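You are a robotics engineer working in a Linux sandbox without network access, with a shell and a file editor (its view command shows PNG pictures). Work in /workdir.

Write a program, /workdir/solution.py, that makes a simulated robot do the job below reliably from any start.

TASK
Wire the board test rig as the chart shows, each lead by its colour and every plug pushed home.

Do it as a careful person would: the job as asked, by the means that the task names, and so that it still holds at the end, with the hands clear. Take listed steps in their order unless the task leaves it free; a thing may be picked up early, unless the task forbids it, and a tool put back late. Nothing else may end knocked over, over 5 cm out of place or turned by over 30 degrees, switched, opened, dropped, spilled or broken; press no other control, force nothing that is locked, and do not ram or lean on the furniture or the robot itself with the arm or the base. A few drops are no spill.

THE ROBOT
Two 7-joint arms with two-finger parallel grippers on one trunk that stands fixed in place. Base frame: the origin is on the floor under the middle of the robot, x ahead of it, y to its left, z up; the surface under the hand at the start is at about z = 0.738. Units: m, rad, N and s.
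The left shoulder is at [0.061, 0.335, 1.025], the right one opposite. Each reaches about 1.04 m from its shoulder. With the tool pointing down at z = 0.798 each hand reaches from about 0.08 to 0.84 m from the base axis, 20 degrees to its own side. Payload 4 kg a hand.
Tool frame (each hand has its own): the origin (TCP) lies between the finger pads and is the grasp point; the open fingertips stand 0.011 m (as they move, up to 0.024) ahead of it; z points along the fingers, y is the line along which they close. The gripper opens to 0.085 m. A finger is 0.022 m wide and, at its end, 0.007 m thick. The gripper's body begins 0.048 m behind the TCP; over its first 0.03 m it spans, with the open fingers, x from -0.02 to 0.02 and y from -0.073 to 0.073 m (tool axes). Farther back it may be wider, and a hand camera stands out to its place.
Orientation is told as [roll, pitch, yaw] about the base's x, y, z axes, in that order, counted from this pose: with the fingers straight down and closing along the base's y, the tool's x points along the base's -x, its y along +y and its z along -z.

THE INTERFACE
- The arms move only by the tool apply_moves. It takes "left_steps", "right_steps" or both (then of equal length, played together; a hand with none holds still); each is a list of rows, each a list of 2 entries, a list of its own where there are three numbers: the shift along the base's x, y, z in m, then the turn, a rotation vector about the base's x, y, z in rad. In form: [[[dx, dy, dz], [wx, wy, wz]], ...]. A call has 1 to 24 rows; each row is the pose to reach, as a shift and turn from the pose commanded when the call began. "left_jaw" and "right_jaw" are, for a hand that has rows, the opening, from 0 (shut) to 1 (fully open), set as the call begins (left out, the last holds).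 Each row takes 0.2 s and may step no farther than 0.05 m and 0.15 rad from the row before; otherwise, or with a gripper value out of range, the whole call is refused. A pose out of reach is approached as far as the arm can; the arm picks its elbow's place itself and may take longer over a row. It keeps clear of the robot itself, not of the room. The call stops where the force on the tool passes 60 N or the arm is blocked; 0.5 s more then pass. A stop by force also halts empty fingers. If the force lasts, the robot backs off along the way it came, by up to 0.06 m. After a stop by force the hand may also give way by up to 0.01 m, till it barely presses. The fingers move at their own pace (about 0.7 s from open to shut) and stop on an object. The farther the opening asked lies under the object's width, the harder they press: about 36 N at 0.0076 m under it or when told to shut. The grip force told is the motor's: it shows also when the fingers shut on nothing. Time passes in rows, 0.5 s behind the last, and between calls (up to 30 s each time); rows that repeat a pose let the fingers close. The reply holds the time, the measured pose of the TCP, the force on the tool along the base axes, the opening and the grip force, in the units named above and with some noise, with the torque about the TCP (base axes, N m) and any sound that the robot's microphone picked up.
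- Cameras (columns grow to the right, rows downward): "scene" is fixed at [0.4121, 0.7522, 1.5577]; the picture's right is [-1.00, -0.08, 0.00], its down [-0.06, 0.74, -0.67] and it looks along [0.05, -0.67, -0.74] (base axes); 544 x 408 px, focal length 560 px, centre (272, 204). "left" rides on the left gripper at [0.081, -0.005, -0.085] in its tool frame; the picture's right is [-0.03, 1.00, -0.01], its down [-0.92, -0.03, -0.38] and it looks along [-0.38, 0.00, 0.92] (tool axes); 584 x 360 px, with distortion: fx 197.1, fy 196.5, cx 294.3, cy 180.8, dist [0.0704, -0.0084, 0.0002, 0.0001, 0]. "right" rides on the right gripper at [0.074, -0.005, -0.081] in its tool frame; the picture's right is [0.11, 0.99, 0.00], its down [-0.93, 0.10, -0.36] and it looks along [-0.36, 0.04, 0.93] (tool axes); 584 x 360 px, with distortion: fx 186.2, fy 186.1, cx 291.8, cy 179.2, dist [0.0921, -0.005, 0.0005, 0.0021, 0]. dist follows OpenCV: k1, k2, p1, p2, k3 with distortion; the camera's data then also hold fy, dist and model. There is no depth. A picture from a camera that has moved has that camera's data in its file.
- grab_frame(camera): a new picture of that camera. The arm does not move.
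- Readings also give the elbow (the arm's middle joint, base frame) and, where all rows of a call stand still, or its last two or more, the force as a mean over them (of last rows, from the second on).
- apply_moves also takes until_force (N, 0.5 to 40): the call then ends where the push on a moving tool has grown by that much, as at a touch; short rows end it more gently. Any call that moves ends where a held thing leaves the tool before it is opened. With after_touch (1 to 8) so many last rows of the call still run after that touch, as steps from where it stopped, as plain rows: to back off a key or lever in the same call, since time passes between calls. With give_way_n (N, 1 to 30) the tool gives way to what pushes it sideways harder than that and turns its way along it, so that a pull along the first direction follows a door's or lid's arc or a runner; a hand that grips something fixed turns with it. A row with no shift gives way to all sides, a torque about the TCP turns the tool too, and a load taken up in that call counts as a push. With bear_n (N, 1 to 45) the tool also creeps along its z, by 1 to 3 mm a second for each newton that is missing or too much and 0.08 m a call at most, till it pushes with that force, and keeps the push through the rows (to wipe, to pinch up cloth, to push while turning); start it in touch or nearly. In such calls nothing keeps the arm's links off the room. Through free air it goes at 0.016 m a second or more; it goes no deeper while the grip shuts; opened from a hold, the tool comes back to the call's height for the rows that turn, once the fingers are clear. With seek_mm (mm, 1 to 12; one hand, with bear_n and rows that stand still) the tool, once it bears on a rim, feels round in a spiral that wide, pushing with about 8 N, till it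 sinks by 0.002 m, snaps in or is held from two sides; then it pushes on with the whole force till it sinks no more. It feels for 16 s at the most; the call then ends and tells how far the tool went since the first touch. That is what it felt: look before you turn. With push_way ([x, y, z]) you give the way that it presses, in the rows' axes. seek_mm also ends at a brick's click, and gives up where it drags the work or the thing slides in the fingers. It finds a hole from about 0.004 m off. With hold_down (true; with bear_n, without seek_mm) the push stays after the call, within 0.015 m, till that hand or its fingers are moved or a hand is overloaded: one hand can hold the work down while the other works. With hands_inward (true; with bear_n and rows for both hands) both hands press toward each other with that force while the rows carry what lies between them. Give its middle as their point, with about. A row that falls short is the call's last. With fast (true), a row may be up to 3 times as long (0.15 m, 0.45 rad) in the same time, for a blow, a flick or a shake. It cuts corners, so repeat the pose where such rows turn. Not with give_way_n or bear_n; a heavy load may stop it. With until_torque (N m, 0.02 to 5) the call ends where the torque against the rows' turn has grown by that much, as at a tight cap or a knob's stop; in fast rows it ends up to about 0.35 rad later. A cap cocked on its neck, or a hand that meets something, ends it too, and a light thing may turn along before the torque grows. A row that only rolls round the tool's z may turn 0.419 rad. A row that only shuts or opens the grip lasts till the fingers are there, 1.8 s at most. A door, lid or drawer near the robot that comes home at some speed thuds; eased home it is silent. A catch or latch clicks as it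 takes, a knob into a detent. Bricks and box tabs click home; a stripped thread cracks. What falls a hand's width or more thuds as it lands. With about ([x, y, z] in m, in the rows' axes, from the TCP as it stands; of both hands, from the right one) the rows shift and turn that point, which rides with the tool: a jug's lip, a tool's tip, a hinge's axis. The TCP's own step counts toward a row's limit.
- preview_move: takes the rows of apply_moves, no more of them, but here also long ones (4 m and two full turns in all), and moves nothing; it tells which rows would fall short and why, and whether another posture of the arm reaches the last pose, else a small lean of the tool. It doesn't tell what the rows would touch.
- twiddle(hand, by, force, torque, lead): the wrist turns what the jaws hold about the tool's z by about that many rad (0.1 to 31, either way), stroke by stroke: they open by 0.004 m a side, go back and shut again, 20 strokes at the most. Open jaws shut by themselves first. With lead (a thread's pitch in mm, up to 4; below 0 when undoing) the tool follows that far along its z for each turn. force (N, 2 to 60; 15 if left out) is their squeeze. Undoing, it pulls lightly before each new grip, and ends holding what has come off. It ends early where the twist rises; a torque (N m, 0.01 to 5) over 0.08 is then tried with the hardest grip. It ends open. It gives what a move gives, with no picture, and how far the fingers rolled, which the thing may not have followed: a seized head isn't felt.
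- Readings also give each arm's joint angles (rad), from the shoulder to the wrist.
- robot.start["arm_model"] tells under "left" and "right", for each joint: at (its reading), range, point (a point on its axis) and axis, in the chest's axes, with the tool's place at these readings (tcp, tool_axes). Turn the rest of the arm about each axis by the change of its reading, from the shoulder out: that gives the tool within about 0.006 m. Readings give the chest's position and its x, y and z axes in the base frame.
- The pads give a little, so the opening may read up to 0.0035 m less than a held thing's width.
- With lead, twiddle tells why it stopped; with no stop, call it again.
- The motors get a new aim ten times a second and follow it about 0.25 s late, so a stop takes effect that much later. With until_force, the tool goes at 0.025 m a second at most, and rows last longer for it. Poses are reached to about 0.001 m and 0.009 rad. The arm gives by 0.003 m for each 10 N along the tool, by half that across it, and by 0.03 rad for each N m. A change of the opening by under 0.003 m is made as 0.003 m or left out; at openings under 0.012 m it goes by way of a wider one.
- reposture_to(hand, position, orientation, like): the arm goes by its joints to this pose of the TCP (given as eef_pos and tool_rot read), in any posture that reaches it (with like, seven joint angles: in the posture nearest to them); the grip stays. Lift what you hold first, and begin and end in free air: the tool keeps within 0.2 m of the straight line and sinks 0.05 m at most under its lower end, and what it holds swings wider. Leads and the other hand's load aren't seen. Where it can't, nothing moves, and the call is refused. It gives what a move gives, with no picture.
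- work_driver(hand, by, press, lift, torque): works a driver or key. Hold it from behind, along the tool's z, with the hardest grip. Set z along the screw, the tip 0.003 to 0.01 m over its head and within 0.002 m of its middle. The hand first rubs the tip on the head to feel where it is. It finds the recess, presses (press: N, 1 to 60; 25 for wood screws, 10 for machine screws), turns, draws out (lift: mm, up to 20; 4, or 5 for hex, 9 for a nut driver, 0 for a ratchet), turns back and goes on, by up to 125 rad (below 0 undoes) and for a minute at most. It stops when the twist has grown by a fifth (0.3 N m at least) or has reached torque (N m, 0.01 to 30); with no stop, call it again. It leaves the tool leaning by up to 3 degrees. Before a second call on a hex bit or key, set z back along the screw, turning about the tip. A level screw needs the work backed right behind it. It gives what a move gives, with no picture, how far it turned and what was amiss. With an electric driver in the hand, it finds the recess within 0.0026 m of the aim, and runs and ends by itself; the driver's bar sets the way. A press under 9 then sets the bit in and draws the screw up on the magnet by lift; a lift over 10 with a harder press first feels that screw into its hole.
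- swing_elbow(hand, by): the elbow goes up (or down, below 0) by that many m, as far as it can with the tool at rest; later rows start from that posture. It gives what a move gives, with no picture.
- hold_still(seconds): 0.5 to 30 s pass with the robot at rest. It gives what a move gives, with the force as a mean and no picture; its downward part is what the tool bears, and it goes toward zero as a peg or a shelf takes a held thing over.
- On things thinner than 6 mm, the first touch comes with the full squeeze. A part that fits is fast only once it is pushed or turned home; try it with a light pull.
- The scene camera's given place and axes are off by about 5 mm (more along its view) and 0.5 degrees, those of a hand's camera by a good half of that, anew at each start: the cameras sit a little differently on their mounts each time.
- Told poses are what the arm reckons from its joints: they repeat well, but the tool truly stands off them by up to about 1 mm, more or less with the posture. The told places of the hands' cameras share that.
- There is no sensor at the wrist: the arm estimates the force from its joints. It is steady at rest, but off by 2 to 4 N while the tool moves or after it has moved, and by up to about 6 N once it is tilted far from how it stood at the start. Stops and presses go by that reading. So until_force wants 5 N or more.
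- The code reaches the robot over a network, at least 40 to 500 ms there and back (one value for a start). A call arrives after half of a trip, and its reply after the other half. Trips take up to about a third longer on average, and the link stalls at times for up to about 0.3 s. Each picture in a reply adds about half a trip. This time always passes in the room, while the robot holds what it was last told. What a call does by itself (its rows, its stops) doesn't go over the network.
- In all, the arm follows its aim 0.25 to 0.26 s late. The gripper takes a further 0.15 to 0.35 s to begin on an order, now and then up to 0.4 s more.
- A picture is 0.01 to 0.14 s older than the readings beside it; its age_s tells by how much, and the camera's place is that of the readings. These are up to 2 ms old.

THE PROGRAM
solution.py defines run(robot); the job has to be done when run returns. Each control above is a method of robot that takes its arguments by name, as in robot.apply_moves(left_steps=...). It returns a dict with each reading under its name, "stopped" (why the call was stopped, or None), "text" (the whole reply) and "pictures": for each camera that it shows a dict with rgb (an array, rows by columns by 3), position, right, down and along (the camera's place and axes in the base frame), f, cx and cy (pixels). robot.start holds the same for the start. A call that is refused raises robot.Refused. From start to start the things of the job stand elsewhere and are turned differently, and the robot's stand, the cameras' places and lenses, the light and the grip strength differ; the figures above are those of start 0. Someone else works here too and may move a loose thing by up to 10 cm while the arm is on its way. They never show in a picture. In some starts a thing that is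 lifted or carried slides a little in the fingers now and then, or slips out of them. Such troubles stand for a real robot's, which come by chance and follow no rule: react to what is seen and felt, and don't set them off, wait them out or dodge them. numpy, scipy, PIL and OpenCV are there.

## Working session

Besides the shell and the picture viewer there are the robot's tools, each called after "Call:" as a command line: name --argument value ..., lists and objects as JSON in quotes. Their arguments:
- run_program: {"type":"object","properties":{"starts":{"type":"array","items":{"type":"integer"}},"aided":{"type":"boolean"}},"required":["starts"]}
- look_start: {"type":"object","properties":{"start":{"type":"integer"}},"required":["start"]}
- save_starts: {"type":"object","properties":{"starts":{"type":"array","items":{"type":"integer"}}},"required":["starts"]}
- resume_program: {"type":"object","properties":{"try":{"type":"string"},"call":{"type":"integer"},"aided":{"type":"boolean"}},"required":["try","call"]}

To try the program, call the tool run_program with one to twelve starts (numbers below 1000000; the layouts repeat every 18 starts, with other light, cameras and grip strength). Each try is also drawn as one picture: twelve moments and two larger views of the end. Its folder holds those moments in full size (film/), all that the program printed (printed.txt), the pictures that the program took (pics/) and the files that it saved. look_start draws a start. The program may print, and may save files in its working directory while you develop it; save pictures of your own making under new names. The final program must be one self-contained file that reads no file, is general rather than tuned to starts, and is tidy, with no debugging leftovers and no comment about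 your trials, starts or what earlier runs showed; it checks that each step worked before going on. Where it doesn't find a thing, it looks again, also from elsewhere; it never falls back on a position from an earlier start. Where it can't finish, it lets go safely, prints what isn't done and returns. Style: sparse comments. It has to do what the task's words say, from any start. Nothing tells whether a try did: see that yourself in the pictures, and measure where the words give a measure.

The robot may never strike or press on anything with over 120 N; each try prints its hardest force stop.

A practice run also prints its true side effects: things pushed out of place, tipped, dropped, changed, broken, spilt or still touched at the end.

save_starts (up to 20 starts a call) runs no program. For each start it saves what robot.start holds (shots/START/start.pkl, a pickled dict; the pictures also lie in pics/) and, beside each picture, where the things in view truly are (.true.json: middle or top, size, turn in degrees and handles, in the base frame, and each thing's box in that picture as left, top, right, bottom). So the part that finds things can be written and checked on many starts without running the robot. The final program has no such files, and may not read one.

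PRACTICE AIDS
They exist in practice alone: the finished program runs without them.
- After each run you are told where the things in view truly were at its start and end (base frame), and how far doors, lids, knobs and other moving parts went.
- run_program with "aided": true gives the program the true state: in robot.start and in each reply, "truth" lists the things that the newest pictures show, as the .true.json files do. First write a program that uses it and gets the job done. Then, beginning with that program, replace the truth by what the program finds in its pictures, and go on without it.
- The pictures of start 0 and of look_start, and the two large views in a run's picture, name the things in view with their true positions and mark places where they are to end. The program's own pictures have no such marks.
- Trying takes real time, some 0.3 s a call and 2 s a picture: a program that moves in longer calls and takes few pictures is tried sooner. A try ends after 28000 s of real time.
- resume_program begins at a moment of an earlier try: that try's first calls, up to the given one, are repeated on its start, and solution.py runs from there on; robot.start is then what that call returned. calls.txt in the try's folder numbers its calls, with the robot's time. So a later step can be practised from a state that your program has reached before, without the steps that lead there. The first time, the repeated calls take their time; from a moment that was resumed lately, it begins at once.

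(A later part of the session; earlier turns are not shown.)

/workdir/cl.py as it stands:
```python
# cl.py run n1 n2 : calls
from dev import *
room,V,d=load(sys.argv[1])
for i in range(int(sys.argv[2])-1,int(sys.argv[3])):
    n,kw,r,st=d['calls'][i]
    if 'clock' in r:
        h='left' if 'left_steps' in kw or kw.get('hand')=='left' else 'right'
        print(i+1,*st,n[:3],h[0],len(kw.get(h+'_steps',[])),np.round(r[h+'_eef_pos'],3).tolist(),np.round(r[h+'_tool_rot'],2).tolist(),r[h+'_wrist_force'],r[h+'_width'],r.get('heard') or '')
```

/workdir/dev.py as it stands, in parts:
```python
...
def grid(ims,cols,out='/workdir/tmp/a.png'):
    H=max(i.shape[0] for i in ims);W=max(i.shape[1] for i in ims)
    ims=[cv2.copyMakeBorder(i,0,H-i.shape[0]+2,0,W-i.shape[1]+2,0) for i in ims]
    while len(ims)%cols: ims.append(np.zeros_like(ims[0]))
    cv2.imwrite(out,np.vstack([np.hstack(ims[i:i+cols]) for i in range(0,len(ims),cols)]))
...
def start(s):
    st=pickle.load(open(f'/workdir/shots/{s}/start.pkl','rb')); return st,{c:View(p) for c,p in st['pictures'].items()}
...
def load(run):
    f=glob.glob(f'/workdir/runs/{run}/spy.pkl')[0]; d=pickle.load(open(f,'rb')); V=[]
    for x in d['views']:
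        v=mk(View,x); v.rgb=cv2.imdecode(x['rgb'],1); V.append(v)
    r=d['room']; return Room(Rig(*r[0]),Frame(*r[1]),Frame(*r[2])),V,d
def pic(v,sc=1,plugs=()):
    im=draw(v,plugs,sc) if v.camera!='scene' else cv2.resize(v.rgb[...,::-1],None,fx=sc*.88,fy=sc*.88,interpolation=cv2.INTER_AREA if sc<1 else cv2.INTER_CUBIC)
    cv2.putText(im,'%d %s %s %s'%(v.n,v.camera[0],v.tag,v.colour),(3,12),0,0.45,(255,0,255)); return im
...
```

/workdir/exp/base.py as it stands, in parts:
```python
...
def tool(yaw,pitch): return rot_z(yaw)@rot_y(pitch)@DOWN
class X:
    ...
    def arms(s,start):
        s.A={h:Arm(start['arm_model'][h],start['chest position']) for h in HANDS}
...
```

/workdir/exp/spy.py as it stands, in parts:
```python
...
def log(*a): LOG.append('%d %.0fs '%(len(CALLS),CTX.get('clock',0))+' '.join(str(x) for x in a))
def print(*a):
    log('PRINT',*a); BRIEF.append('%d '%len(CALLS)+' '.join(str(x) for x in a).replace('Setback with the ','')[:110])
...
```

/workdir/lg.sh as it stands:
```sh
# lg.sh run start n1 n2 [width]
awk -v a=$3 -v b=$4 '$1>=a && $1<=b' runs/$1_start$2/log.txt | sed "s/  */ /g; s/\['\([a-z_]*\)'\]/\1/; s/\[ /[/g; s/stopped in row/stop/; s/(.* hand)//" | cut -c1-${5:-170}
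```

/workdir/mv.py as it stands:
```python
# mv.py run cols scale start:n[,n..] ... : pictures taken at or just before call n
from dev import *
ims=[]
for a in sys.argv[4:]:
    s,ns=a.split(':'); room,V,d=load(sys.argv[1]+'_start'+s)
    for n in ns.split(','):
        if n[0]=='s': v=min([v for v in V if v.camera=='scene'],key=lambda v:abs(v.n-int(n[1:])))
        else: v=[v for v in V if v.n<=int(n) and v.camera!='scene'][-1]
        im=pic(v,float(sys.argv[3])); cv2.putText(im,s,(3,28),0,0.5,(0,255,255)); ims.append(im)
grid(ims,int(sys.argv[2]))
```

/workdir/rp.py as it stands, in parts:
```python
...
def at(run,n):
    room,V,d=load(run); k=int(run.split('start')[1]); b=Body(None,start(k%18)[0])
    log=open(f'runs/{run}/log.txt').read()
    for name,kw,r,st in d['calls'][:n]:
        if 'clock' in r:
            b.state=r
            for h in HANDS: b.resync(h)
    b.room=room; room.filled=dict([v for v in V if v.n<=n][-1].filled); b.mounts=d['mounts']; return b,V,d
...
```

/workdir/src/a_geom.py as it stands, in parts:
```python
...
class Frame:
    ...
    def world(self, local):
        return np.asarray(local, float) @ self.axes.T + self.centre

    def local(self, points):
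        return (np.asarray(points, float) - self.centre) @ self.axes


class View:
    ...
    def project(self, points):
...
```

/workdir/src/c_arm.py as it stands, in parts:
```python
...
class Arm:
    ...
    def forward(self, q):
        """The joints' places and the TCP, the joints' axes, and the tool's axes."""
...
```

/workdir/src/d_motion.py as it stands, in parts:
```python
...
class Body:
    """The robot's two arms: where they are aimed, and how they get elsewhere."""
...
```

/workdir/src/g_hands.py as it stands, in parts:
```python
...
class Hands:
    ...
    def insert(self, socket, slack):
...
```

```bash
cd /workdir && cat src/e_plugs.py; cat dev.py rp.py
```

```text
from d_motion import *

# Lengths of body and pin, width and height as it lies, and the pin's width (m).
Kind = namedtuple("Kind", "name body pin width height pin_width")
BANANA = Kind("banana", 0.026, 0.017, 0.0096, 0.0096, 0.004)
BARREL = Kind("barrel", 0.026, 0.010, 0.0100, 0.0100, 0.0055)
USB_KINDS = [Kind("wide", 0.024, 0.009, 0.016, 0.0085, 0.012), Kind("wide", 0.024, 0.009, 0.0085, 0.016, 0.0045),
             Kind("slim", 0.022, 0.0065, 0.012, 0.0065, 0.0083), Kind("slim", 0.022, 0.0065, 0.0065, 0.012, 0.0025)]
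CORD = Kind("cord", 0.0, 0.0, 0.0034, 0.0034, 0.0)
# The leads' log colours against the bench's wood; the pale ones against the regulator's top.
TINTS = {"green": (-0.2, -0.7, -0.2), "blue": (-0.15, -0.37, -0.84), "black": (-0.6, -0.08, -0.22),
         "red": (-0.15, 0.65, 0.1), "yellow": (0.03, 0.02, 0.6)}
PALE_TINTS = {"white": (0.09, 0.03, 0.04), "grey": (-0.21, 0.0, -0.02)}
TINT_WEIGHTS = np.float32([1, 3, 2])

# The middle of the body, the direction of the pin, and how well it matched.
Plug = namedtuple("Plug", "colour kind centre axis score")


def kinds_of(colour):
    return {"grey": [BARREL], "white": USB_KINDS}.get(colour, [BANANA])


def look_alikes(colour):
    return list(PALE_TINTS) if colour in PALE_TINTS else [colour]


def crosswise(kind):
    """The same plug, turned a quarter round its pin."""
    return USB_KINDS[USB_KINDS.index(kind) ^ 1] if kind in USB_KINDS else kind


def disc(radius):
    return cv2.getStructuringElement(cv2.MORPH_ELLIPSE, (2 * radius + 1, 2 * radius + 1))


class Ground:
    """What a picture shows of the bench's top, as contrast against the bare wood."""

    def __init__(self, view, room):
        self.view, self.table, rig, rays = view, room.rig.table, room.rig, view.all_rays()
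        tints = {**TINTS, **{colour: room.pale + tint for colour, tint in PALE_TINTS.items()}}
        self.tints = {colour: tint * TINT_WEIGHTS for colour, tint in tints.items()}
        points = view.on_plane(rays, rig.table)
        chart = np.array([[0, -CHART_WIDTH / 2, 0], [CHART_DEPTH, CHART_WIDTH / 2, 0.02]])
        self.valid = (view.past_fingers(rays) & past_rig(view, rig, rays) & (room.on_bench(points) > 0.004)
                      & ~hits_box(room.chart, chart, view.pos, rays, 0.01) & (np.linalg.norm(points - view.pos, axis=-1) < 0.5))
        colour = log_colour(view.rgb)
        smooth = cv2.blur(colour, (3, 3))
        wood = np.median(smooth[self.valid], 0) if self.valid.any() else 0
        coloured = self.valid & (np.linalg.norm((smooth - wood) * [0, 3, 2], axis=-1) > 0.6)
        radius = round(0.016 * view.f[0] / (view.pos[2] - rig.table))
        self.valid &= cv2.dilate(cv2.erode(coloured.astype(np.uint8), disc(radius)), disc(2 * radius)) == 0
        for weights, limit, size in (((0.4, 3, 2), 0.55, 41), (TINT_WEIGHTS, 0.33, 21)):
            odd = ~self.valid | (np.linalg.norm((smooth - wood) * np.float32(weights), axis=-1) > limit)
            bare = (1 - cv2.dilate(odd.astype(np.float32), disc(2)))[..., None]
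            wood = (spread(smooth * bare, size) + 0.01 * wood) / (spread(bare, size)[..., None] + 0.01)
        self.contrast = (colour - wood) * TINT_WEIGHTS * self.valid[..., None]

    def sample(self, points):
        contrast, seen = self.view.sample(points, self.contrast)
        seen &= self.view.sample(points, self.valid.astype(np.float32))[0] > 0.99
        return contrast * seen[..., None], seen


def spread(image, size):
    return cv2.blur(cv2.blur(image, (size, size)), (size, size))


def share_of(contrast, tint):
    """How much of each pixel has this tint."""
    tint = np.float32(tint)
    size = np.linalg.norm(tint)
    part = contrast @ tint / size ** 2
    stray = np.linalg.norm(contrast - part[..., None] * tint, axis=-1) / (0.25 + 0.45 * size * part.clip(0, 1))
    return (part.clip(0, 1.5) * np.exp(-stray ** 4)).astype(np.float32)


def outline(kind, along, across, slant=(0.0, 0.0)):
    """A plug's picture and the weight of each place in it, seen at a slant along and across it."""
    def ramp(x):
        return np.clip(0.5 + x / 0.002, 0, 1)

    boxy = kind.width != kind.height
    half = kind.width / 2 if not boxy else (kind.width * np.cos(slant[1]) + kind.height * abs(np.sin(slant[1]))) / 2
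    across = np.abs(across)
    bulge = kind.height / 2 * abs(np.tan(slant[0])) * (1 if boxy else np.sqrt(np.clip(1 - (across / half) ** 2, 0, 1)))
    behind, ahead = -along - kind.body / 2, along - kind.body / 2
    body = ramp(half - across) * ramp(bulge - np.maximum(ahead, behind))
    tail = (along < 0) * ramp(0.0017 + 0.0012 * ramp(0.008 - behind) - across)
    pin = (along > 0) * ramp(kind.pin - ahead) * ramp(kind.pin_width / 2 - across)
    weight = (across < half + 0.003) & (behind < 0.013) & (ahead < kind.pin + 0.004)
    weight &= (across < 0.006) | (np.maximum(behind, ahead) < 0.006)
    return np.maximum.reduce([body, tail, 0.2 * pin]).astype(np.float32), weight.astype(np.float32)


def likeness(image, shape, weight):
    """Correlation of a picture with a shape at every place; faint patterns count for little."""
    weight = weight / weight.sum()
    shape = shape - (shape * weight).sum()
    mean, square = cv2.filter2D(image, -1, weight), cv2.filter2D(image ** 2, -1, weight)
    return cv2.filter2D(image, -1, shape * weight) / np.sqrt((square - mean ** 2 + 0.01) * (shape ** 2 * weight).sum())


def heading(axis):
    return np.arctan2(axis[1], axis[0])


def spot_plugs(ground, colour):
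    """Rough places of this colour's plugs in one picture."""
    step, found = 0.0015, []
    grid = plane_grid(np.array([*ground.view.pos[:2], ground.table + 0.005]), 0.36, 0.36, step)
    share = share_of(ground.sample(grid)[0], ground.tints[colour])
    thick = cv2.GaussianBlur(cv2.erode(share, disc(1)), (0, 0), 2.5) - cv2.blur(share, (21, 21))
    peaks = np.argwhere((thick == cv2.dilate(thick, disc(4))) & (thick > 0.13))
    offsets = np.mgrid[-24:25, -24:25].transpose(1, 2, 0) * step
    turns_tried = np.radians(np.arange(0, 360, 10.0))
    shapes = [(kind, turn, outline(kind, *(offsets @ rot_z(turn)[:2, :2]).transpose(2, 0, 1)))
              for kind in kinds_of(colour)[:3] for turn in turns_tried if len(peaks)]
    for i, j in sorted(peaks, key=lambda at: -thick[tuple(at)])[:5]:
        patch = cv2.getRectSubPix(share, (65, 65), (float(j), float(i)))
        scores = np.array([likeness(patch, *shape)[24:41, 24:41] for _, _, shape in shapes])
        for _ in range(2):
            k, a, b = np.unravel_index(scores.argmax(), scores.shape)
            kind, turn, _ = shapes[k]
            if scores[k, a, b] > 0.45:
                found.append(Plug(colour, kind, grid[i, j] + [(a - 8) * step, (b - 8) * step, 0], rot_z(turn)[:, 0], scores[k, a, b]))
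            scores[:, np.abs((np.mgrid[:17, :17].transpose(1, 2, 0) - [a, b]) @ rot_z(turn)[:2, 1]) < 5] = 0
    return found


def match_plug(ground, plug, reach):
    """The plug moved and turned across the line of sight to where it matches the picture best."""
    step, ray = 0.0006, unit(plug.centre - ground.view.pos)
    across = unit(np.cross(ray, plug.axis))
    slant = np.arcsin(np.clip([ray @ plug.axis, across[2]], -0.8, 0.8))
    a, b = np.mgrid[-60:61, -24:25] * step
    shape, weight = outline(plug.kind, a, b, slant)
    core = ground.sample(plug.centre + a[46:75, 21:28, None] * plug.axis + b[46:75, 21:28, None] * across)[0]
    tint, usual = np.median(core, (0, 1)) + 1e-6, ground.tints[plug.colour]
    n = round(reach / step)
    a, b = np.mgrid[-60 - n:61 + n, -24 - n:25 + n] * step
    turns_tried, results = np.linspace(-0.15, 0.15, 7), []
    for turn in turns_tried:
        u, v = np.array([[np.cos(turn), np.sin(turn)], [-np.sin(turn), np.cos(turn)]]) @ [plug.axis, across]
        share = share_of(ground.sample(plug.centre + a[..., None] * u + b[..., None] * v)[0], tint)
        at, score = peak(likeness(share, shape, weight)[60:-60, 24:-24])
        results.append((score, plug.centre + (at - n) * step @ [u, v]))
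    scores = np.array([score for score, _ in results])
    k = scores.argmax()
    turn = turns_tried[k]
    if 0 < k < 6 and scores[k - 1:k + 2].min() > 0:
        turn += 0.025 * (scores[k - 1] - scores[k + 1]) / min(scores[k - 1] - 2 * scores[k] + scores[k + 1], -1e-9)
    hue = np.arccos(np.clip(unit(tint) @ unit(usual), -1, 1))
    depth = np.log(np.linalg.norm(tint) / np.linalg.norm(usual))
    return plug._replace(centre=results[k][1], axis=plug.axis * np.cos(turn) + across * np.sin(turn),
                         score=scores[k] - 0.6 * hue ** 2 - 0.35 * depth ** 2)


def laid_flat(ground, plug):
    """The plug put back on the bench along the line of sight."""
    rays = plug.centre + np.outer([-0.01, 0.01], plug.axis) - ground.view.pos
    ends = ground.view.on_plane(rays, ground.table + plug.kind.height / 2)
    return plug._replace(centre=ends.mean(0), axis=unit(ends[1] - ends[0]))


def overlap(a, b):
    gap = b.centre - a.centre
    return abs(gap @ a.axis) < 0.02 and abs(np.cross(a.axis, gap)[2]) < 0.007


def refit(ground, plug, reach, colours):
    """The best match near a plug, of any of these colours and their kinds, either way round."""
    tries = [laid_flat(ground, plug._replace(colour=colour, kind=kind, axis=sign * plug.axis))
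             for colour in colours for kind in kinds_of(colour) for sign in (1, -1)]
    return laid_flat(ground, max((match_plug(ground, one, reach) for one in tries), key=lambda one: one.score))


def clutter(ground, points, colours):
    """Which points of a grid are taken by things of these colours, and which are hidden."""
    contrast, seen = ground.sample(points)
    return np.max([share_of(contrast, ground.tints[colour]) for colour in colours], 0) > 0.45, ~seen


def finger_room(ground, plug):
    """How crowded it is where the fingers come down beside a plug, and the best opening for them."""
    options = []
    for play, cost in ((0.007, 0.0), (0.004, 0.02)):
        across = plug.kind.width / 2 + np.arange(0.0035, play + 0.008, 0.001)
        along = plug.kind.body / 2 + np.arange(-0.011, 0.016, 0.001)
        points = (plug.centre + along[:, None, None] * plug.axis
                  + np.concatenate([across, -across])[:, None] * np.cross(UP, plug.axis))
        taken, hidden = clutter(ground, points, ground.tints)
        options.append((taken.mean() + 0.5 * hidden.mean() + cost, plug.kind.width + 2 * play))
    return min(options)


def find_plugs(ground, colours):
    """The plugs that lie on the bench in a picture, clearest first."""
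    found = [refit(ground, rough, 0.005, look_alikes(colour)) for colour in colours for rough in spot_plugs(ground, colour)]
    kept = []
    for plug in sorted(found, key=lambda plug: -plug.score):
        if plug.score > 0.6 and not any(overlap(known, plug) for known in kept):
            kept.append(plug)
    return [plug for plug in kept if plug.colour in colours]


def find_cords(ground, colour):
    """Places where a cord of this hue lies by itself."""
    grid = plane_grid(np.array([*ground.view.pos[:2], ground.table + CORD.height / 2]), 0.25, 0.25, 0.001)
    contrast, seen = ground.sample(grid)
    share, strength = share_of(contrast, ground.tints[colour]), np.linalg.norm(contrast, axis=-1) + ~seen
    turns_tried, scores = np.radians(np.arange(0, 180, 7.5)), []
    for turn in turns_tried:
        along, across, _ = np.abs(plane_grid(0, 0.025, 0.025, 0.001) @ rot_z(turn)).astype(np.float32).transpose(2, 0, 1)
        weight = np.float32((along < 0.018) & (across < 0.014))
        beside = weight * (across > 0.004)
        scores.append(likeness(share, np.exp(-(across / 0.0025) ** 2), weight) - cv2.filter2D(strength, -1, beside / beside.sum()))
    best, turn, found = np.max(scores, 0), turns_tried[np.argmax(scores, 0)], []
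    for i, j in np.argwhere((best == cv2.dilate(best, disc(8))) & (best > 0.55)):
        axis = rot_z(turn[i, j])[:, 0]
        tint = ground.sample(grid[i, j] + np.linspace(-0.015, 0.015, 20)[:, None, None] * axis)[0].mean((0, 1))
        if max(ground.tints, key=lambda name: tint @ unit(ground.tints[name])) in look_alikes(colour):
            found.append(Plug(colour, CORD, grid[i, j], axis, best[i, j]))
    return found
import sys; sys.path.insert(0,'/workdir/src')
from h_job import *
import pickle,time
np.set_printoptions(precision=4,suppress=True,linewidth=200)
D=np.radians
rp,M0=pickle.load(open('/workdir/cal0.pkl','rb')); RIG0=Rig(*rp)
def views(run):
    L=pickle.load(open(f'/workdir/runs/{run}/log.pkl','rb'))
    out=[]
    for l in L:
        (c,p),=l['pictures'].items()
        v=View(p); v=corrected(v,M0[c]) if c in M0 else v; v.l=l; out.append(v)
    return out
def patch(v,c,ex,ey,hx,hy,res=0.0002,tick=0.005):
    a=np.arange(-hx,hx,res); b=np.arange(-hy,hy,res)
    P=np.array(c)+a[None,:,None]*np.array(ex)+b[:,None,None]*np.array(ey)
    im=v.sample(P)[0][...,::-1].copy()
    for k in range(-int(hx/tick),int(hx/tick)+1):
        X=int((k*tick+hx)/res); cv2.line(im,(X,0),(X,8),(255,0,255)); cv2.putText(im,str(round(k*tick*1000)),(X-8,20),0,0.3,(255,255,255))
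    for k in range(-int(hy/tick),int(hy/tick)+1):
        Y=int((k*tick+hy)/res); cv2.line(im,(0,Y),(8 if k else 16,Y),(255,0,255))
    return im
def grid(ims,cols,out='/workdir/tmp/a.png'):
    H=max(i.shape[0] for i in ims);W=max(i.shape[1] for i in ims)
    ims=[cv2.copyMakeBorder(i,0,H-i.shape[0]+2,0,W-i.shape[1]+2,0) for i in ims]
    while len(ims)%cols: ims.append(np.zeros_like(ims[0]))
    cv2.imwrite(out,np.vstack([np.hstack(ims[i:i+cols]) for i in range(0,len(ims),cols)]))
def tri(obs):
    r=least_squares(lambda p:np.concatenate([v.project(p)-uv for v,uv in obs]),obs[0][0].pos+obs[0][0].rays(obs[0][1])*0.3)
    return r.x,np.abs(r.fun).max().round(1)
def start(s):
    st=pickle.load(open(f'/workdir/shots/{s}/start.pkl','rb')); return st,{c:View(p) for c,p in st['pictures'].items()}
def top(im): return np.ascontiguousarray(im[::-1,::-1,::-1] if im.ndim==3 else im[::-1,::-1])
def mk(cls,d):
    o=object.__new__(cls); o.__dict__.update(d); return o
def sv(s):
    rig,V,M=pickle.load(open(f'/workdir/tmp/sv{s}.pkl','rb')); return rig,V
SV=[19,20,21,22,23,24,25,34]
import json,glob
def truth(s):
    T={}
    for k in (s,s%18):
        for f in glob.glob(f'/workdir/shots/{k}/pics/*.true.json'):
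            d=json.load(open(f)); d=d['things'] if isinstance(d,dict) else d
            for t in d:
                if 'plug' in t['name'] and not any(n==t['name'] and np.hypot(x-t['centre'][0],y-t['centre'][1])<0.005 for n,x,y in T): T[(t['name'],*t['centre'][:2])]=t
    return list(T.values())
def draw(v,plugs,sc=1.5,im=None):
    im=cv2.resize(top(v.rgb if im is None else im),None,fx=sc,fy=sc,interpolation=cv2.INTER_CUBIC); H,W=v.rgb.shape[:2]
    f=lambda p:tuple((([W-1,H-1]-v.project(p)+0.5)*sc-0.5).round().astype(int))
    for p in plugs:
        a,b=p.centre-p.axis*p.kind.body/2,p.centre+p.axis*p.kind.body/2
        cv2.line(im,f(a),f(b),(255,0,255)); cv2.circle(im,f(b),2,(255,255,0),-1); cv2.putText(im,'%s %.2f'%(p.colour[:4] if p.colour!='white' else p.kind.name+str(round(p.kind.width*1000)),p.score),f(b+p.axis*0.02),0,0.4,(255,255,255))
    return im
def load(run):
    f=glob.glob(f'/workdir/runs/{run}/spy.pkl')[0]; d=pickle.load(open(f,'rb')); V=[]
    for x in d['views']:
        v=mk(View,x); v.rgb=cv2.imdecode(x['rgb'],1); V.append(v)
    r=d['room']; return Room(Rig(*r[0]),Frame(*r[1]),Frame(*r[2])),V,d
def pic(v,sc=1,plugs=()):
    im=draw(v,plugs,sc) if v.camera!='scene' else cv2.resize(v.rgb[...,::-1],None,fx=sc*.88,fy=sc*.88,interpolation=cv2.INTER_AREA if sc<1 else cv2.INTER_CUBIC)
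    cv2.putText(im,'%d %s %s %s'%(v.n,v.camera[0],v.tag,v.colour),(3,12),0,0.45,(255,0,255)); return im
def body_at(run,n):
    room,V,d=load(run); st=start(int(run.split('start')[1])%18)[0]; b=Body(None,st); b.room=room; b.mounts=d['mounts']
    b.state=[c[2] for c in d['calls'][:n] if 'clock' in c[2]][-1]
    for h in HANDS:
        b.aims[h][3]=2.6; b.resync(h); v=[v for v in V if v.camera==h][-1]; b.eyes[h]=(v.pos-v.tool[0])@v.tool[1]
    room.filled=[v for v in V if v.n<=n][-1].filled; room.pale=pale_tint([v for v in V if v.tag=='survey' and v.camera!='scene'],room.rig)
    return b,V,d
# replay helper: at(run,n) -> Body in the state after call n
from mock import *
import collections
def at(run,n):
    room,V,d=load(run); k=int(run.split('start')[1]); b=Body(None,start(k%18)[0])
    log=open(f'runs/{run}/log.txt').read()
    for name,kw,r,st in d['calls'][:n]:
        if 'clock' in r:
            b.state=r
            for h in HANDS: b.resync(h)
    b.room=room; room.filled=dict([v for v in V if v.n<=n][-1].filled); b.mounts=d['mounts']; return b,V,d
def whys(b,hand,paths,q0=None,rival=None):
    C=collections.Counter()
    for p in paths:
        p=np.array([b.aims[hand],*p] if q0 is None else p); q=(b.joints(hand) if q0 is None else q0)[None]; w=None
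        for k,(a,c) in enumerate(zip(p,p[1:])):
            for aim in np.linspace(a,c,16):
                q,ok=b.arms[hand].settle(q,aim[None,:3],aim_axes(aim[None])); w=why(b,hand,q[0],rival) or (None if ok[0] else 'reach')
                if w: break
            if w: break
        C[k,w]+=1
    return dict(C)
def whyat(b,hand,aim): return dict(collections.Counter(why(b,hand,q) for q in b.arms[hand].inverse(aim[:3],aim_axes(aim))))
```

```bash
cd /workdir && python3 mv.py 027 2 1.0 43:304,335,468 45:422 47:229 50:243,294 45:s103
```

```text
(no output)
```

View /workdir/tmp/a.png

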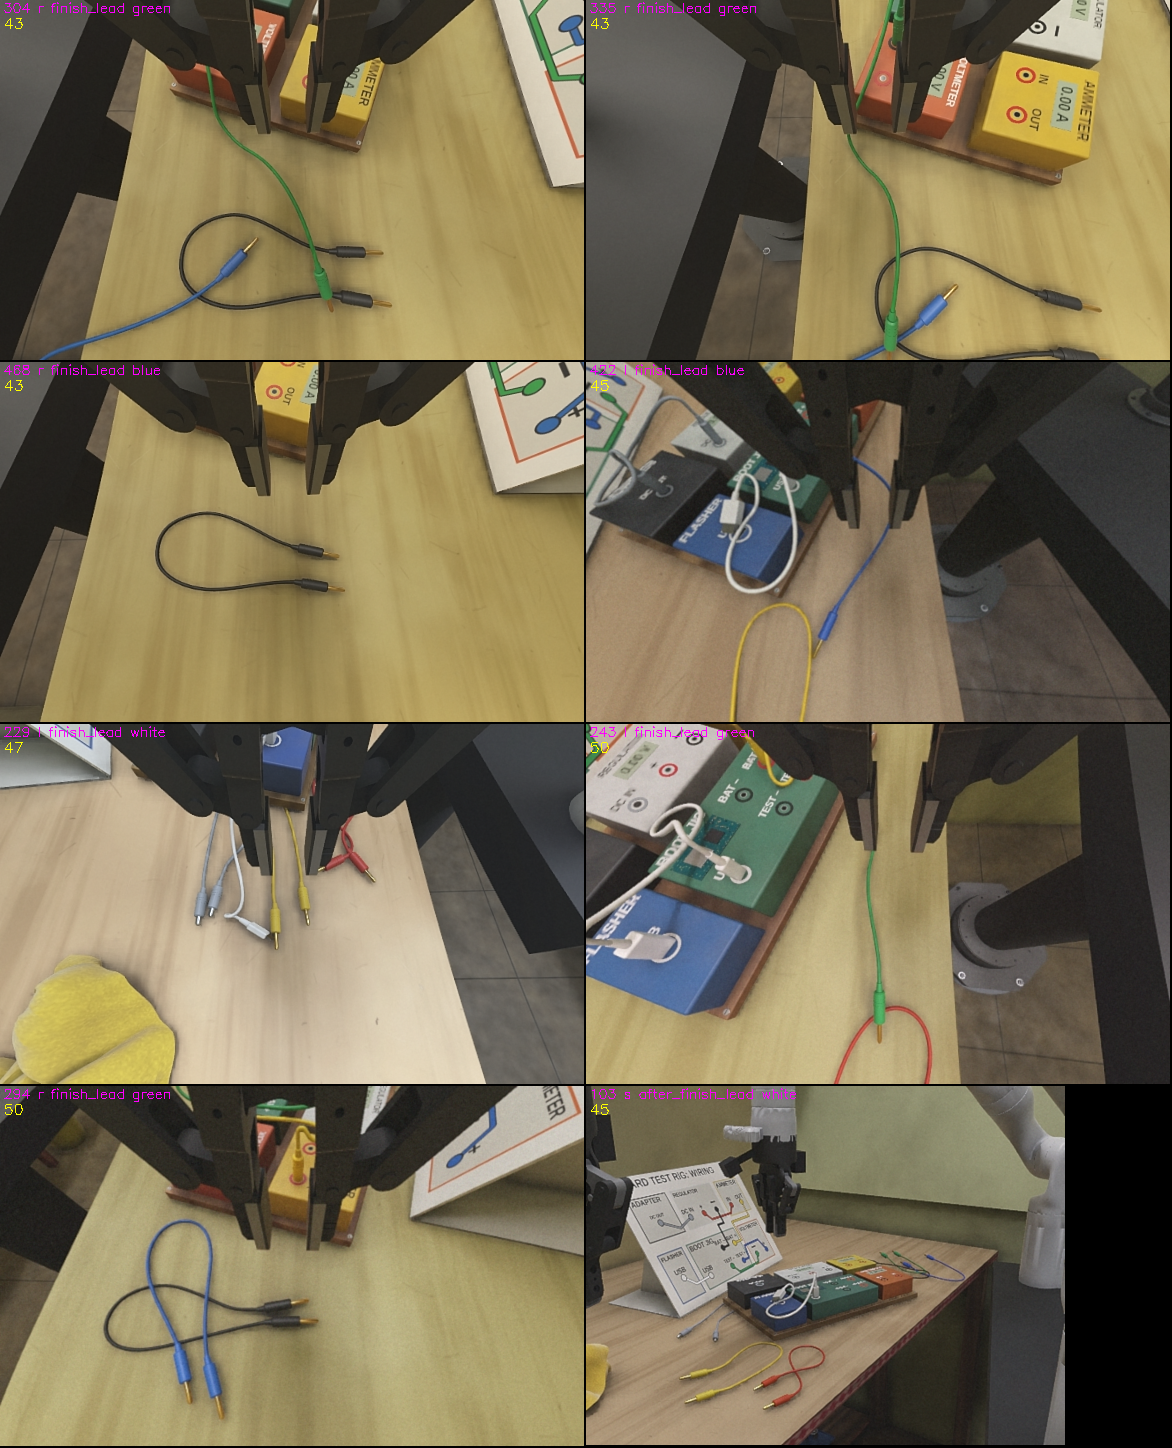

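```bash
cd /workdir
python3 cl.py 027_start45 90 103; python3 cl.py 027_start36 191 198;  python3 cl.py 027_start52 688 698; bash lg.sh 027 43 436 450 260
```

```text
90 push_home app r 2 [0.543, 0.082, 0.825] [0.02, 0.0, -2.19] [3.5, 2.5, 4.4] 0.0088 
91 push_home app r 4 [0.543, 0.083, 0.82] [0.02, 0.0, -2.19] [-2.7, -3.4, 21.4] 0.0088 snap
92 push_home app r 1 [0.543, 0.083, 0.82] [0.02, 0.0, -2.19] [0.9, -0.3, 12.7] 0.0088 
93 leave_plug app r 1 [0.543, 0.083, 0.819] [0.02, 0.0, -2.19] [-1.4, 0.0, 1.2] 0.0228 
94 leave_plug app r 4 [0.545, 0.088, 0.826] [0.01, -0.01, -2.19] [-1.3, 0.7, -4.1] 0.0224 
95 leave_plug app r 1 [0.542, 0.083, 0.829] [0.02, -0.0, -2.19] [-0.8, 3.0, -10.3] 0.0224 
96 leave_plug app r 4 [0.538, 0.08, 0.828] [0.02, -0.0, -2.18] [2.2, 3.1, -7.7] 0.0224 
97 leave_plug app r 1 [0.542, 0.083, 0.83] [0.02, 0.0, -2.19] [-0.4, 1.2, -9.6] 0.0224 
98 leave_plug app r 4 [0.545, 0.083, 0.829] [0.01, -0.0, -2.19] [-1.8, 2.4, -7.6] 0.0224 
99 leave_plug app r 1 [0.544, 0.083, 0.83] [0.02, 0.0, -2.19] [-1.3, 2.0, -12.1] 0.0224 
100 leave_plug app r 4 [0.543, 0.09, 0.833] [0.02, 0.01, -2.19] [0.3, -0.2, -5.6] 0.0228 
101 leave_plug app r 1 [0.541, 0.082, 0.83] [0.02, -0.0, -2.19] [-1.2, 0.9, -5.4] 0.0224 
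102 leave_plug app r 5 [0.541, 0.08, 0.929] [0.02, -0.02, -2.19] [1.9, -0.4, -5.8] 0.0228 pop
191 push_home app l 1 [0.44, -0.138, 0.821] [0.0, 0.0, 2.74] [-0.8, 3.1, 13.9] 0.0096 
192 leave_plug app l 1 [0.44, -0.138, 0.821] [0.0, 0.0, 2.74] [1.0, 1.8, 0.9] 0.0238 
193 leave_plug app l 4 [0.457, -0.144, 0.838] [0.0, -0.01, 2.74] [-1.8, 1.7, -2.6] 0.0238 
194 leave_plug app l 2 [0.44, -0.138, 0.833] [0.0, 0.01, 2.75] [0.0, 0.7, -2.0] 0.0238 
195 leave_plug app l 4 [0.426, -0.132, 0.891] [0.0, 0.01, 2.75] [2.0, 1.4, -2.2] 0.0238 
196 leave_plug app l 2 [0.426, -0.132, 0.937] [0.0, 0.01, 2.75] [0.4, 1.0, -0.4] 0.0238 
198 finish_lead app l 13 [0.621, 0.241, 1.008] [0.0, -0.0, 2.74] [-0.6, -0.7, 0.0] 0.0238 
688 push_home app l 1 [0.606, 0.076, 0.831] [-0.0, 0.0, 1.48] [-1.1, 1.8, 11.9] 0.0101 
689 leave_plug app l 1 [0.606, 0.076, 0.831] [-0.0, 0.0, 1.48] [-1.7, 1.5, 1.0] 0.0246 
690 leave_plug app l 4 [0.602, 0.064, 0.842] [0.01, -0.0, 1.48] [-0.5, 1.6, -4.0] 0.0246 
691 leave_plug app l 2 [0.604, 0.074, 0.841] [-0.0, 0.0, 1.47] [-2.8, -2.2, -7.2] 0.0246 
692 leave_plug app l 4 [0.602, 0.077, 0.841] [0.01, 0.0, 1.47] [-1.6, -0.7, -6.1] 0.0246 
693 leave_plug app l 1 [0.605, 0.075, 0.841] [-0.0, 0.0, 1.48] [-2.4, -1.0, -8.4] 0.0242 
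694 leave_plug app l 4 [0.599, 0.071, 0.85] [-0.0, 0.0, 1.48] [-1.6, 2.3, 0.5] 0.025 
695 leave_plug app l 2 [0.605, 0.077, 0.84] [0.0, 0.0, 1.47] [-0.5, 2.1, 0.8] 0.025 
696 leave_plug app l 4 [0.616, 0.065, 0.898] [0.0, 0.0, 1.47] [-1.3, 2.7, -1.3] 0.025 
697 leave_plug app l 2 [0.616, 0.065, 0.943] [0.0, 0.0, 1.47] [1.1, 2.1, 0.4] 0.025 
438 1055s pick right [0.4997 -0.2122 0.7749] F [-0.9 1.2 1. ] w 0.0095 
439 1058s hand_over TEST + [-0.0779 0.0183 0.11 ]
444 1071s hand_over left [0.3693 0.1701 1.0186] F [2.1 -3.5 1.9] w 0.0101 
446 1074s hand_over right [0.4285 0.0795 0.9955] F [-3.3 -0.3 2.5] w 0.0304 the right upper arm leant on something, up to 70 N stop 5 : the arm was blocked (upper arm on something outside); the commanded pose is now the measured one
447 1075s hand_over right [0.427 0.0786 0.9953] F [-2.8 1.1 2.9] w 0.0304 the right upper arm leant on something, up to 30 N stop 3 : the arm was blocked; the commanded pose is now the measured one
448 1075s PRINT Setback with the blue lead: the right hand didn't get there: stop 3 : the arm was blocked; the commanded pose is now the measured one.
448 1075s lay_aside
449 1077s lay_aside right [0.4192 0.0766 0.9937] F [-3. 0.4 2.9] w 0.0304 the right upper arm leant on something, up to 39 N stop 3 : the arm was blocked; the commanded pose is now the measured one
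450 1077s PRINT Setback with the blue lead: the right hand didn't get there: stop 3 : the arm was blocked; the commanded pose is now the measured one.
450 1077s clear_hands
```

```bash
cd /workdir && cat > tmp/q.py <<'EOF'
import sys; sys.path.insert(0,'/workdir')
from rp import *
room,V,d=load('027_start43')
for i in range(438,462):
    n,kw,r,st=d['calls'][i]
    if 'clock' in r and ('right_steps' in kw or kw.get('hand')=='right'): print(i+1,st,n,len(kw.get('right_steps',[])),np.round(r['right_eef_pos'],3),np.round(r['right_tool_rot'],2),r['right_joint angles'],r['right_elbow'],room.bench.local(np.array(r['right_elbow'])).round(3))
print(d['calls'][445][1]['right_steps'][::4]); print(room.bench.centre,np.degrees(room.bench.yaw))
b,V,d=at('027_start43',445); print(room.bench.local(b.arms['right'].shoulder))
EOF
python3 tmp/q.py; cat src/c_arm.py src/f_survey.py
```

```text
439 ['pick'] apply_moves 11 [ 0.435 -0.121  0.98 ] [0.   0.   1.57] [0.469, 0.353, -0.047, 1.644, 0.016, 1.15, -2.091] [0.1919, -0.269, 1.42] [-0.102  0.324  0.669]
440 ['hand_over'] apply_moves 14 [0.398 0.156 0.992] [-1.34 -0.95 -2.93] [-0.14, 1.199, -1.045, 1.639, -0.784, 0.74, -0.339] [0.445, -0.393, 1.1829] [0.134 0.17  0.432]
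445 ['hand_over'] apply_moves 1 [0.398 0.156 0.991] [-1.33 -0.95 -2.93] [-0.14, 1.199, -1.044, 1.639, -0.784, 0.742, -0.34] [0.445, -0.393, 1.1831] [0.134 0.17  0.432]
446 ['hand_over'] apply_moves 5 [0.428 0.08  0.996] [-1.34 -0.96 -2.9 ] [-0.264, 1.168, -0.977, 1.587, -0.7, 0.969, -0.394] [0.43, -0.438, 1.195] [0.114 0.127 0.444]
447 ['hand_over'] apply_moves 13 [0.427 0.079 0.995] [-1.31 -0.96 -2.92] [-0.264, 1.152, -0.974, 1.597, -0.702, 0.96, -0.401] [0.427, -0.438, 1.2011] [0.111 0.128 0.45 ]
449 ['lay_aside'] apply_moves 13 [0.419 0.077 0.994] [-1.28 -0.97 -2.94] [-0.267, 1.138, -0.969, 1.62, -0.702, 0.953, -0.41] [0.4239, -0.438, 1.2058] [0.108 0.128 0.455]
453 ['clear_hands'] apply_moves 1 [0.42  0.077 0.994] [-1.28 -0.97 -2.94] [-0.265, 1.138, -0.969, 1.616, -0.702, 0.955, -0.412] [0.425, -0.4371, 1.206] [0.109 0.129 0.455]
454 ['clear_hands'] apply_moves 1 [0.42  0.077 0.994] [-1.28 -0.97 -2.94] [-0.265, 1.138, -0.969, 1.616, -0.702, 0.955, -0.412] [0.425, -0.4371, 1.206] [0.109 0.129 0.455]
456 ['clear_hands'] apply_moves 13 [0.424 0.064 0.993] [-1.14 -0.98 -3.09] [-0.281, 1.065, -0.937, 1.641, -0.7, 0.942, -0.471] [0.409, -0.4389, 1.2332] [0.093 0.129 0.482]
457 ['check_rig'] apply_moves 12 [0.425 0.061 0.992] [-1.11 -0.98 -3.12] [-0.284, 1.049, -0.93, 1.644, -0.696, 0.944, -0.485] [0.406, -0.4388, 1.2389] [0.09  0.13  0.488]
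458 ['finish_lead'] apply_moves 16 [0.425 0.057 0.989] [-1.05 -0.98  3.1 ] [-0.29, 1.026, -0.922, 1.665, -0.698, 0.923, -0.494] [0.4, -0.4399, 1.247] [0.084 0.129 0.496]
462 ['clear_hands'] apply_moves 1 [0.425 0.058 0.989] [-1.05 -0.98  3.1 ] [-0.29, 1.026, -0.922, 1.665, -0.698, 0.923, -0.494] [0.4, -0.4399, 1.247] [0.084 0.129 0.496]
[[[0.008904145702068933, -0.01798127574749625, 0.001178945210275062], [0.0, 0.0, 0.0]], [[0.044520728510344665, -0.0899063787374813, 0.005894726051375088], [0.0, 0.0, 0.0]]]
[ 0.3323 -0.5784  0.7507] 7.0
[-0.2409  0.2744  0.2741]
from b_room import *


def turns(axis, angles):
    """Rotation matrices about one axis for many angles."""
    k = np.cross(np.eye(3), axis)
    angles = np.asarray(angles)[..., None, None]
    return np.eye(3) + np.sin(angles) * k + (1 - np.cos(angles)) * (k @ k)


class Arm:
    """Kinematics of one arm, for many postures at once."""

    def __init__(self, model, chest):
        self.limits = np.array(model["range"])
        self.points = np.array(model["point"] + [model["tcp"]]) + chest
        self.hinges = np.array([unit(a) for a in model["axis"]])
        self.tool = np.array(model["tool_axes"]).T
        points, hinges, tool = self.forward(-np.array([model["at"]]))
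        self.points, self.hinges, self.tool = points[0], hinges[0], tool[0]
        self.signs = np.sign(self.hinges.sum(1))
        self.shoulder = self.points[1]
        self.upper, self.fore, self.hand = np.diff(self.points[1::2, 2])

    def forward(self, q):
        """The joints' places and the TCP, the joints' axes, and the tool's axes."""
        turn = np.broadcast_to(np.eye(3), (len(q), 3, 3))
        points, hinges = [np.broadcast_to(self.points[0], (len(q), 3))], []
        for j in range(7):
            hinges.append(turn @ self.hinges[j])
            turn = turn @ turns(self.hinges[j], q[:, j])
            points.append(points[-1] + turn @ (self.points[j + 1] - self.points[j]))
        return np.stack(points, 1), np.stack(hinges, 1), turn @ self.tool

    def settle(self, q, pos, axes, rounds=4):
        """The nearest postures that reach the pose, and which of them got there."""
        for _ in range(rounds):
            points, hinges, tool = self.forward(q)
            twist = 0.5 * np.cross(tool, np.broadcast_to(axes, tool.shape), axis=1).sum(2)
            error = np.concatenate([pos - points[:, 7], 0.3 * twist], 1)
            jac = np.concatenate([np.cross(hinges, points[:, 7:] - points[:, :7]), 0.3 * hinges], 2)
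            gram = jac.transpose(0, 2, 1) @ jac + 1e-4 * np.eye(6)
            q = q + np.clip((jac @ np.linalg.solve(gram, error[..., None]))[..., 0], -0.4, 0.4)
        return q, np.linalg.norm(error, axis=1) < 0.003

    def inverse(self, pos, axes):
        """Postures within the joints' ranges that reach the pose, with the elbow all round."""
        span = pos - self.hand * axes[:, 2] - self.shoulder
        d = np.linalg.norm(span)
        along = (d * d + self.upper ** 2 - self.fore ** 2) / (2 * d)
        if not 0.24 < d < self.upper + self.fore - 0.004:
            return np.empty((0, 7))
        side = unit(np.cross(UP, span))
        swing = np.radians(np.arange(-105, 106, 15.0))[:, None]
        elbow = span / d * along + np.sqrt(self.upper ** 2 - along ** 2) * (
            np.cos(swing) * np.cross(span / d, side) + np.sin(swing) * side)
        elbow, flips = np.tile(elbow, (4, 1)), np.repeat([[1, 1, 1], [1, 1, -1], [-1, 1, 1], [-1, 1, -1]], len(swing), 0)
        turn, angles = np.broadcast_to(np.eye(3), (len(elbow), 3, 3)), []
        for link, flip in zip((elbow, span - elbow, np.broadcast_to(axes[:, 2], elbow.shape)), flips.T):
            x, y, z = np.einsum("nij,ni->jn", turn, link)
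            angles += [np.arctan2(y * flip, x * flip), flip * np.arctan2(np.hypot(x, y), z)]
            turn = turn @ turns(UP, angles[-2]) @ turns([0, 1.0, 0], angles[-1])
        rest = turn.transpose(0, 2, 1) @ axes @ self.tool.T
        q = np.column_stack(angles + [np.arctan2(rest[:, 1, 0], rest[:, 0, 0])]) * self.signs
        q, reached = self.settle(q[self.slack(q) > 0], pos, axes, 3)
        return q[reached & (self.slack(q) > 0.02)]

    def slack(self, q):
        return np.minimum(q - self.limits[:, 0], self.limits[:, 1] - q).min(-1)
from e_plugs import *

CAMERAS = ("scene", *HANDS)
SIDES = {"left": 1, "right": -1}
GIVING_YAW = {"left": 1.5 * np.pi, "right": 0.5 * np.pi}


def park(body, hand, busy):
    """Takes an arm up and away from where the other one is going to reach."""
    now, height = body.aims[hand], body.room.rig.top + 0.22
    lane = np.linspace(body.arms[other(hand)].shoulder[:2], busy[:2], 12)

    def crowding(postures):
        centres = spheres(*body.arms[hand].forward(np.array(postures))[::2])
        gaps = np.linalg.norm(centres[..., None, :2] - lane, axis=-1).min(-1) - ARM_RADII
        return 12 * np.maximum(0.31 - gaps[:, :16].min(1), 0) + 30 * np.maximum(0.19 - gaps.min(1), 0)

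    if crowding([body.joints(hand)])[0] > 0.25 or now[2] < height - 0.08:
        places = [now[:2]] + [[x, SIDES[hand] * y] for x in (0.2, 0.28, 0.38, 0.5, 0.62) for y in (0.24, 0.32, 0.4, 0.48, 0.56)]
        aims = np.array([[[*place, height, yaw, 0, 0]] for place in places for yaw in (now[3], GIVING_YAW[hand])])
        plans = body.plan(hand, aims, np.zeros(len(aims)))
        extras = crowding([plan.posture for plan in plans]) if plans else []
        body.start_best([plan._replace(cost=plan.cost + extra) for plan, extra in zip(plans, extras)])


def settle_rig(rig, views):
    """The rig's pose and the cameras' mounts from the rings in (hand, view) pairs, and the views that show them."""
    guesses = [rig] + [guess for score, guess in (spot_rig(view) for _, view in views[2::3]) if score > 0.6]
    rig = max(guesses, key=lambda guess: sum(len(find_rings(view, guess, 0.016)) for _, view in views[1::2]))
    mounts = {hand: np.zeros(6) for hand in HANDS}
    for reach in (0.016, 0.004):
        shots = [(hand, view, find_rings(corrected(view, mounts[hand]), rig, reach)) for hand, view in views]
        shots = [shot for shot in shots if len(shot[2]) >= 4]
        if any(sum(shot[0] == hand for shot in shots) < 2 for hand in HANDS):
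            raise Trouble("the rig's sockets don't show")
        rig, mounts, _ = adjust(rig, shots)
    return rig, mounts, [corrected(view, mounts[hand]) for hand, view, _ in shots]


def sight_rig(body):
    """The rig's rough pose; the hands go up and apart if they hide it."""
    for x, y, z in ((0.4, 0.25, 1.1), (0.3, 0.2, 1.12), (0.5, 0.3, 1.14), (0.5, 0.2, 1.1)):
        score, rig = max((spot_rig(body.look(camera)) for camera in CAMERAS), key=lambda found: found[0])
        if score > 0.7:
            return rig
        for hand in sorted(HANDS, key=lambda hand: SIDES[hand] * body.aims[hand][1]):
            body.travel(hand, [x, SIDES[hand] * y, z, body.aims[hand][3], 0, 0])
    raise Trouble("the rig isn't in sight")


def measure_room(body, rig):
    """Measures rig and bench, and calibrates the hands' cameras on the rig."""
    body.mounts = {hand: np.zeros(6) for hand in HANDS}
    wall = min(-0.48, body.state["right_elbow"][1] - 0.12, body.aims["right"][1] - 0.13)
    room = body.room = Room(rig, Frame(0, wall, rig.table, 0), Frame(*rig.centre[:2] + [0.13, 0], rig.table, 0))
    views, around = [], [body.look(camera) for camera in CAMERAS]
    for hand in sorted(HANDS, key=lambda hand: abs(body.aims[hand][1] - rig.centre[1])):
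        park(body, other(hand), rig.centre)
        around.append(body.look(other(hand)))
        for distance, yaws, pitches in ((0.25, [0, 20, 40], [-25, -10]), (0.22, [85, 60, 110], [15, 0, -15]),
                                        (0.2, [175, 150, 200], [25, 35]), (0.32, [175, 150, 200], [35, 45])):
            try:
                views.append((hand, body.look_at(hand, rig.centre, distance, yaws, pitches)))
            except Trouble as trouble:
                print("Skipping a view of the rig: %s." % trouble)
    room.rig, body.mounts, clear = settle_rig(rig, views)
    room.pale, room.rig_top = pale_tint(clear, room.rig), RigTop(clear, room.rig)
    room.bench = find_bench(around + [view for _, view in views[3::4]], room.rig)


def consult_chart(body):
    room, views = body.room, []
    hand = min(HANDS, key=lambda hand: abs(body.aims[hand][1] - room.rig.centre[1]))
    for offset, distance in (((0.15, -0.05, -0.03), 0.27), ((0.18, -0.08, 0.03), 0.3), ((0.1, 0, -0.03), 0.3),
                             ((0.2, 0.02, 0.06), 0.3), ((0.08, -0.12, -0.03), 0.25)):
        views.append(body.look_at(hand, room.rig.centre + room.bench.axes @ offset, distance, [180, 160, 200], [60, 50]))
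        chart = find_chart(views, room.rig, room.bench)
        wiring = read_chart(views, chart)
        if wiring:
            room.chart = chart
            return wiring
    raise Trouble("the chart can't be read")


def survey(body):
    """Gets to know the room; tells the two sockets of each lead."""
    for _ in range(3):
        try:
            measure_room(body, sight_rig(body))
            return consult_chart(body)
        except Trouble as trouble:
            print("Looking again, as %s." % trouble)
    return None
```

```bash
cd /workdir && cat > tmp/q.py <<'EOF'
import sys; sys.path.insert(0,'/workdir')
from rp import *
import glob
for f in sorted(glob.glob('runs/02[2-7]*/log.txt')):
    run=f.split('/')[1]; L=[l for l in open(f) if 'leant' in l]
    if not L: continue
    room,V,d=load(run); b=Body(None,start(int(run.split('start')[1])%18)[0]); last=-9
    for l in L:
        n=int(l.split()[0])
        if n>last+20:
            r=d['calls'][n-1][2]; P,H,T=b.arms['right'].forward(np.array([r['right_joint angles']]))
            print(run,n,room.bench.local(np.array(r['right_elbow'])).round(3),room.bench.local(P[0,3]).round(3),(H[0,3]@room.bench.axes).round(2),l[l.index('the '):][:70].strip())
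        last=n
room,V,d=load('027_start43'); ims=[]
for n in (1,459):
    v=min([v for v in V if v.camera=='scene'],key=lambda v:abs(v.n-n)); im=cv2.resize(v.rgb[...,::-1],None,fx=1.3,fy=1.3)
    for a,b,c in (([0,0,0],[.79,0,0],(255,0,255)),([0,0,0],[0,1.2,0],(255,0,255)),([0,0,0],[0,0,.7],(255,255,0)),([0,0.03,0.15],[0,0.03,.7],(0,255,255))):
        cv2.line(im,*[tuple((v.project(room.bench.world(np.array(p,float)))*1.3).astype(int)) for p in (a,b)],c)
    ims.append(im)
grid(ims,2)
EOF
python3 tmp/q.py
```

```text
026_start0 52 [-0.182  0.092  0.694] [-0.182  0.092  0.694] [0.1  0.96 0.26] the right upper arm leant on something, up to 76 N stopped in row 2 (r
026_start0 146 [-0.183  0.091  0.694] [-0.182  0.091  0.693] [0.11 0.96 0.26] the right upper arm leant on something, up to 75 N stopped in row 2 (r
026_start3 263 [-0.393  0.079  0.645] [-0.393  0.078  0.645] [-0.33  0.94  0.03] the right upper arm leant on something, up to 35 N
027_start43 446 [0.114 0.127 0.444] [0.113 0.127 0.444] [-0.09  0.64  0.76] the right upper arm leant on something, up to 70 N stopped in row 5 (r
```

View /workdir/tmp/a.png

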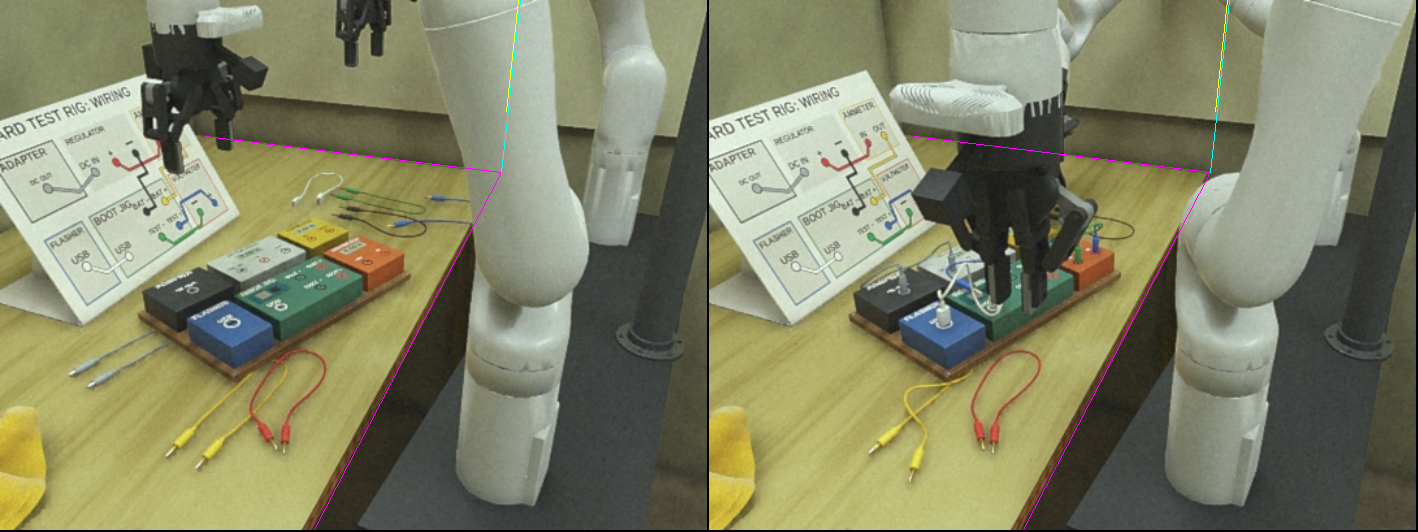

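```bash
cd /workdir && cat > tmp/q.py <<'EOF'
import sys; sys.path.insert(0,'/workdir')
from dev import *
C=[]
for f in sorted(glob.glob('runs/02[57]*/spy.pkl')):
    run=f.split('/')[1]; room,V,d=load(run); p=room.bench.world(np.array([0.1,0.05,0.47]))
    for v in V:
        if v.camera=='scene': continue
        if (p-v.pos)@v.tool[1][:,2]<0.05: continue
        uv=v.project(p); m=min(uv[0],584-uv[0],uv[1],360-uv[1])
        if m>0: C.append((m,run,v,uv))
    del V,d
C.sort(key=lambda c:-c[0]); ims=[]; seen=set()
for m,run,v,uv in C:
    if run in seen: continue
    seen.add(run); im=pic(v); cv2.circle(im,(int(583-uv[0]),int(359-uv[1])),4,(255,0,255)); ims.append(im); print(run,v.n,m)
grid(ims[:4],2)
EOF
python3 tmp/q.py
```

```text
025_start0 50 140.45339721758967
025_start3 65 139.21314780264703
025_start2 101 125.99573810122513
025_start9 77 63.46863155646639
025_start11 54 56.741413443743795
025_start16 131 31.54876095990312
```

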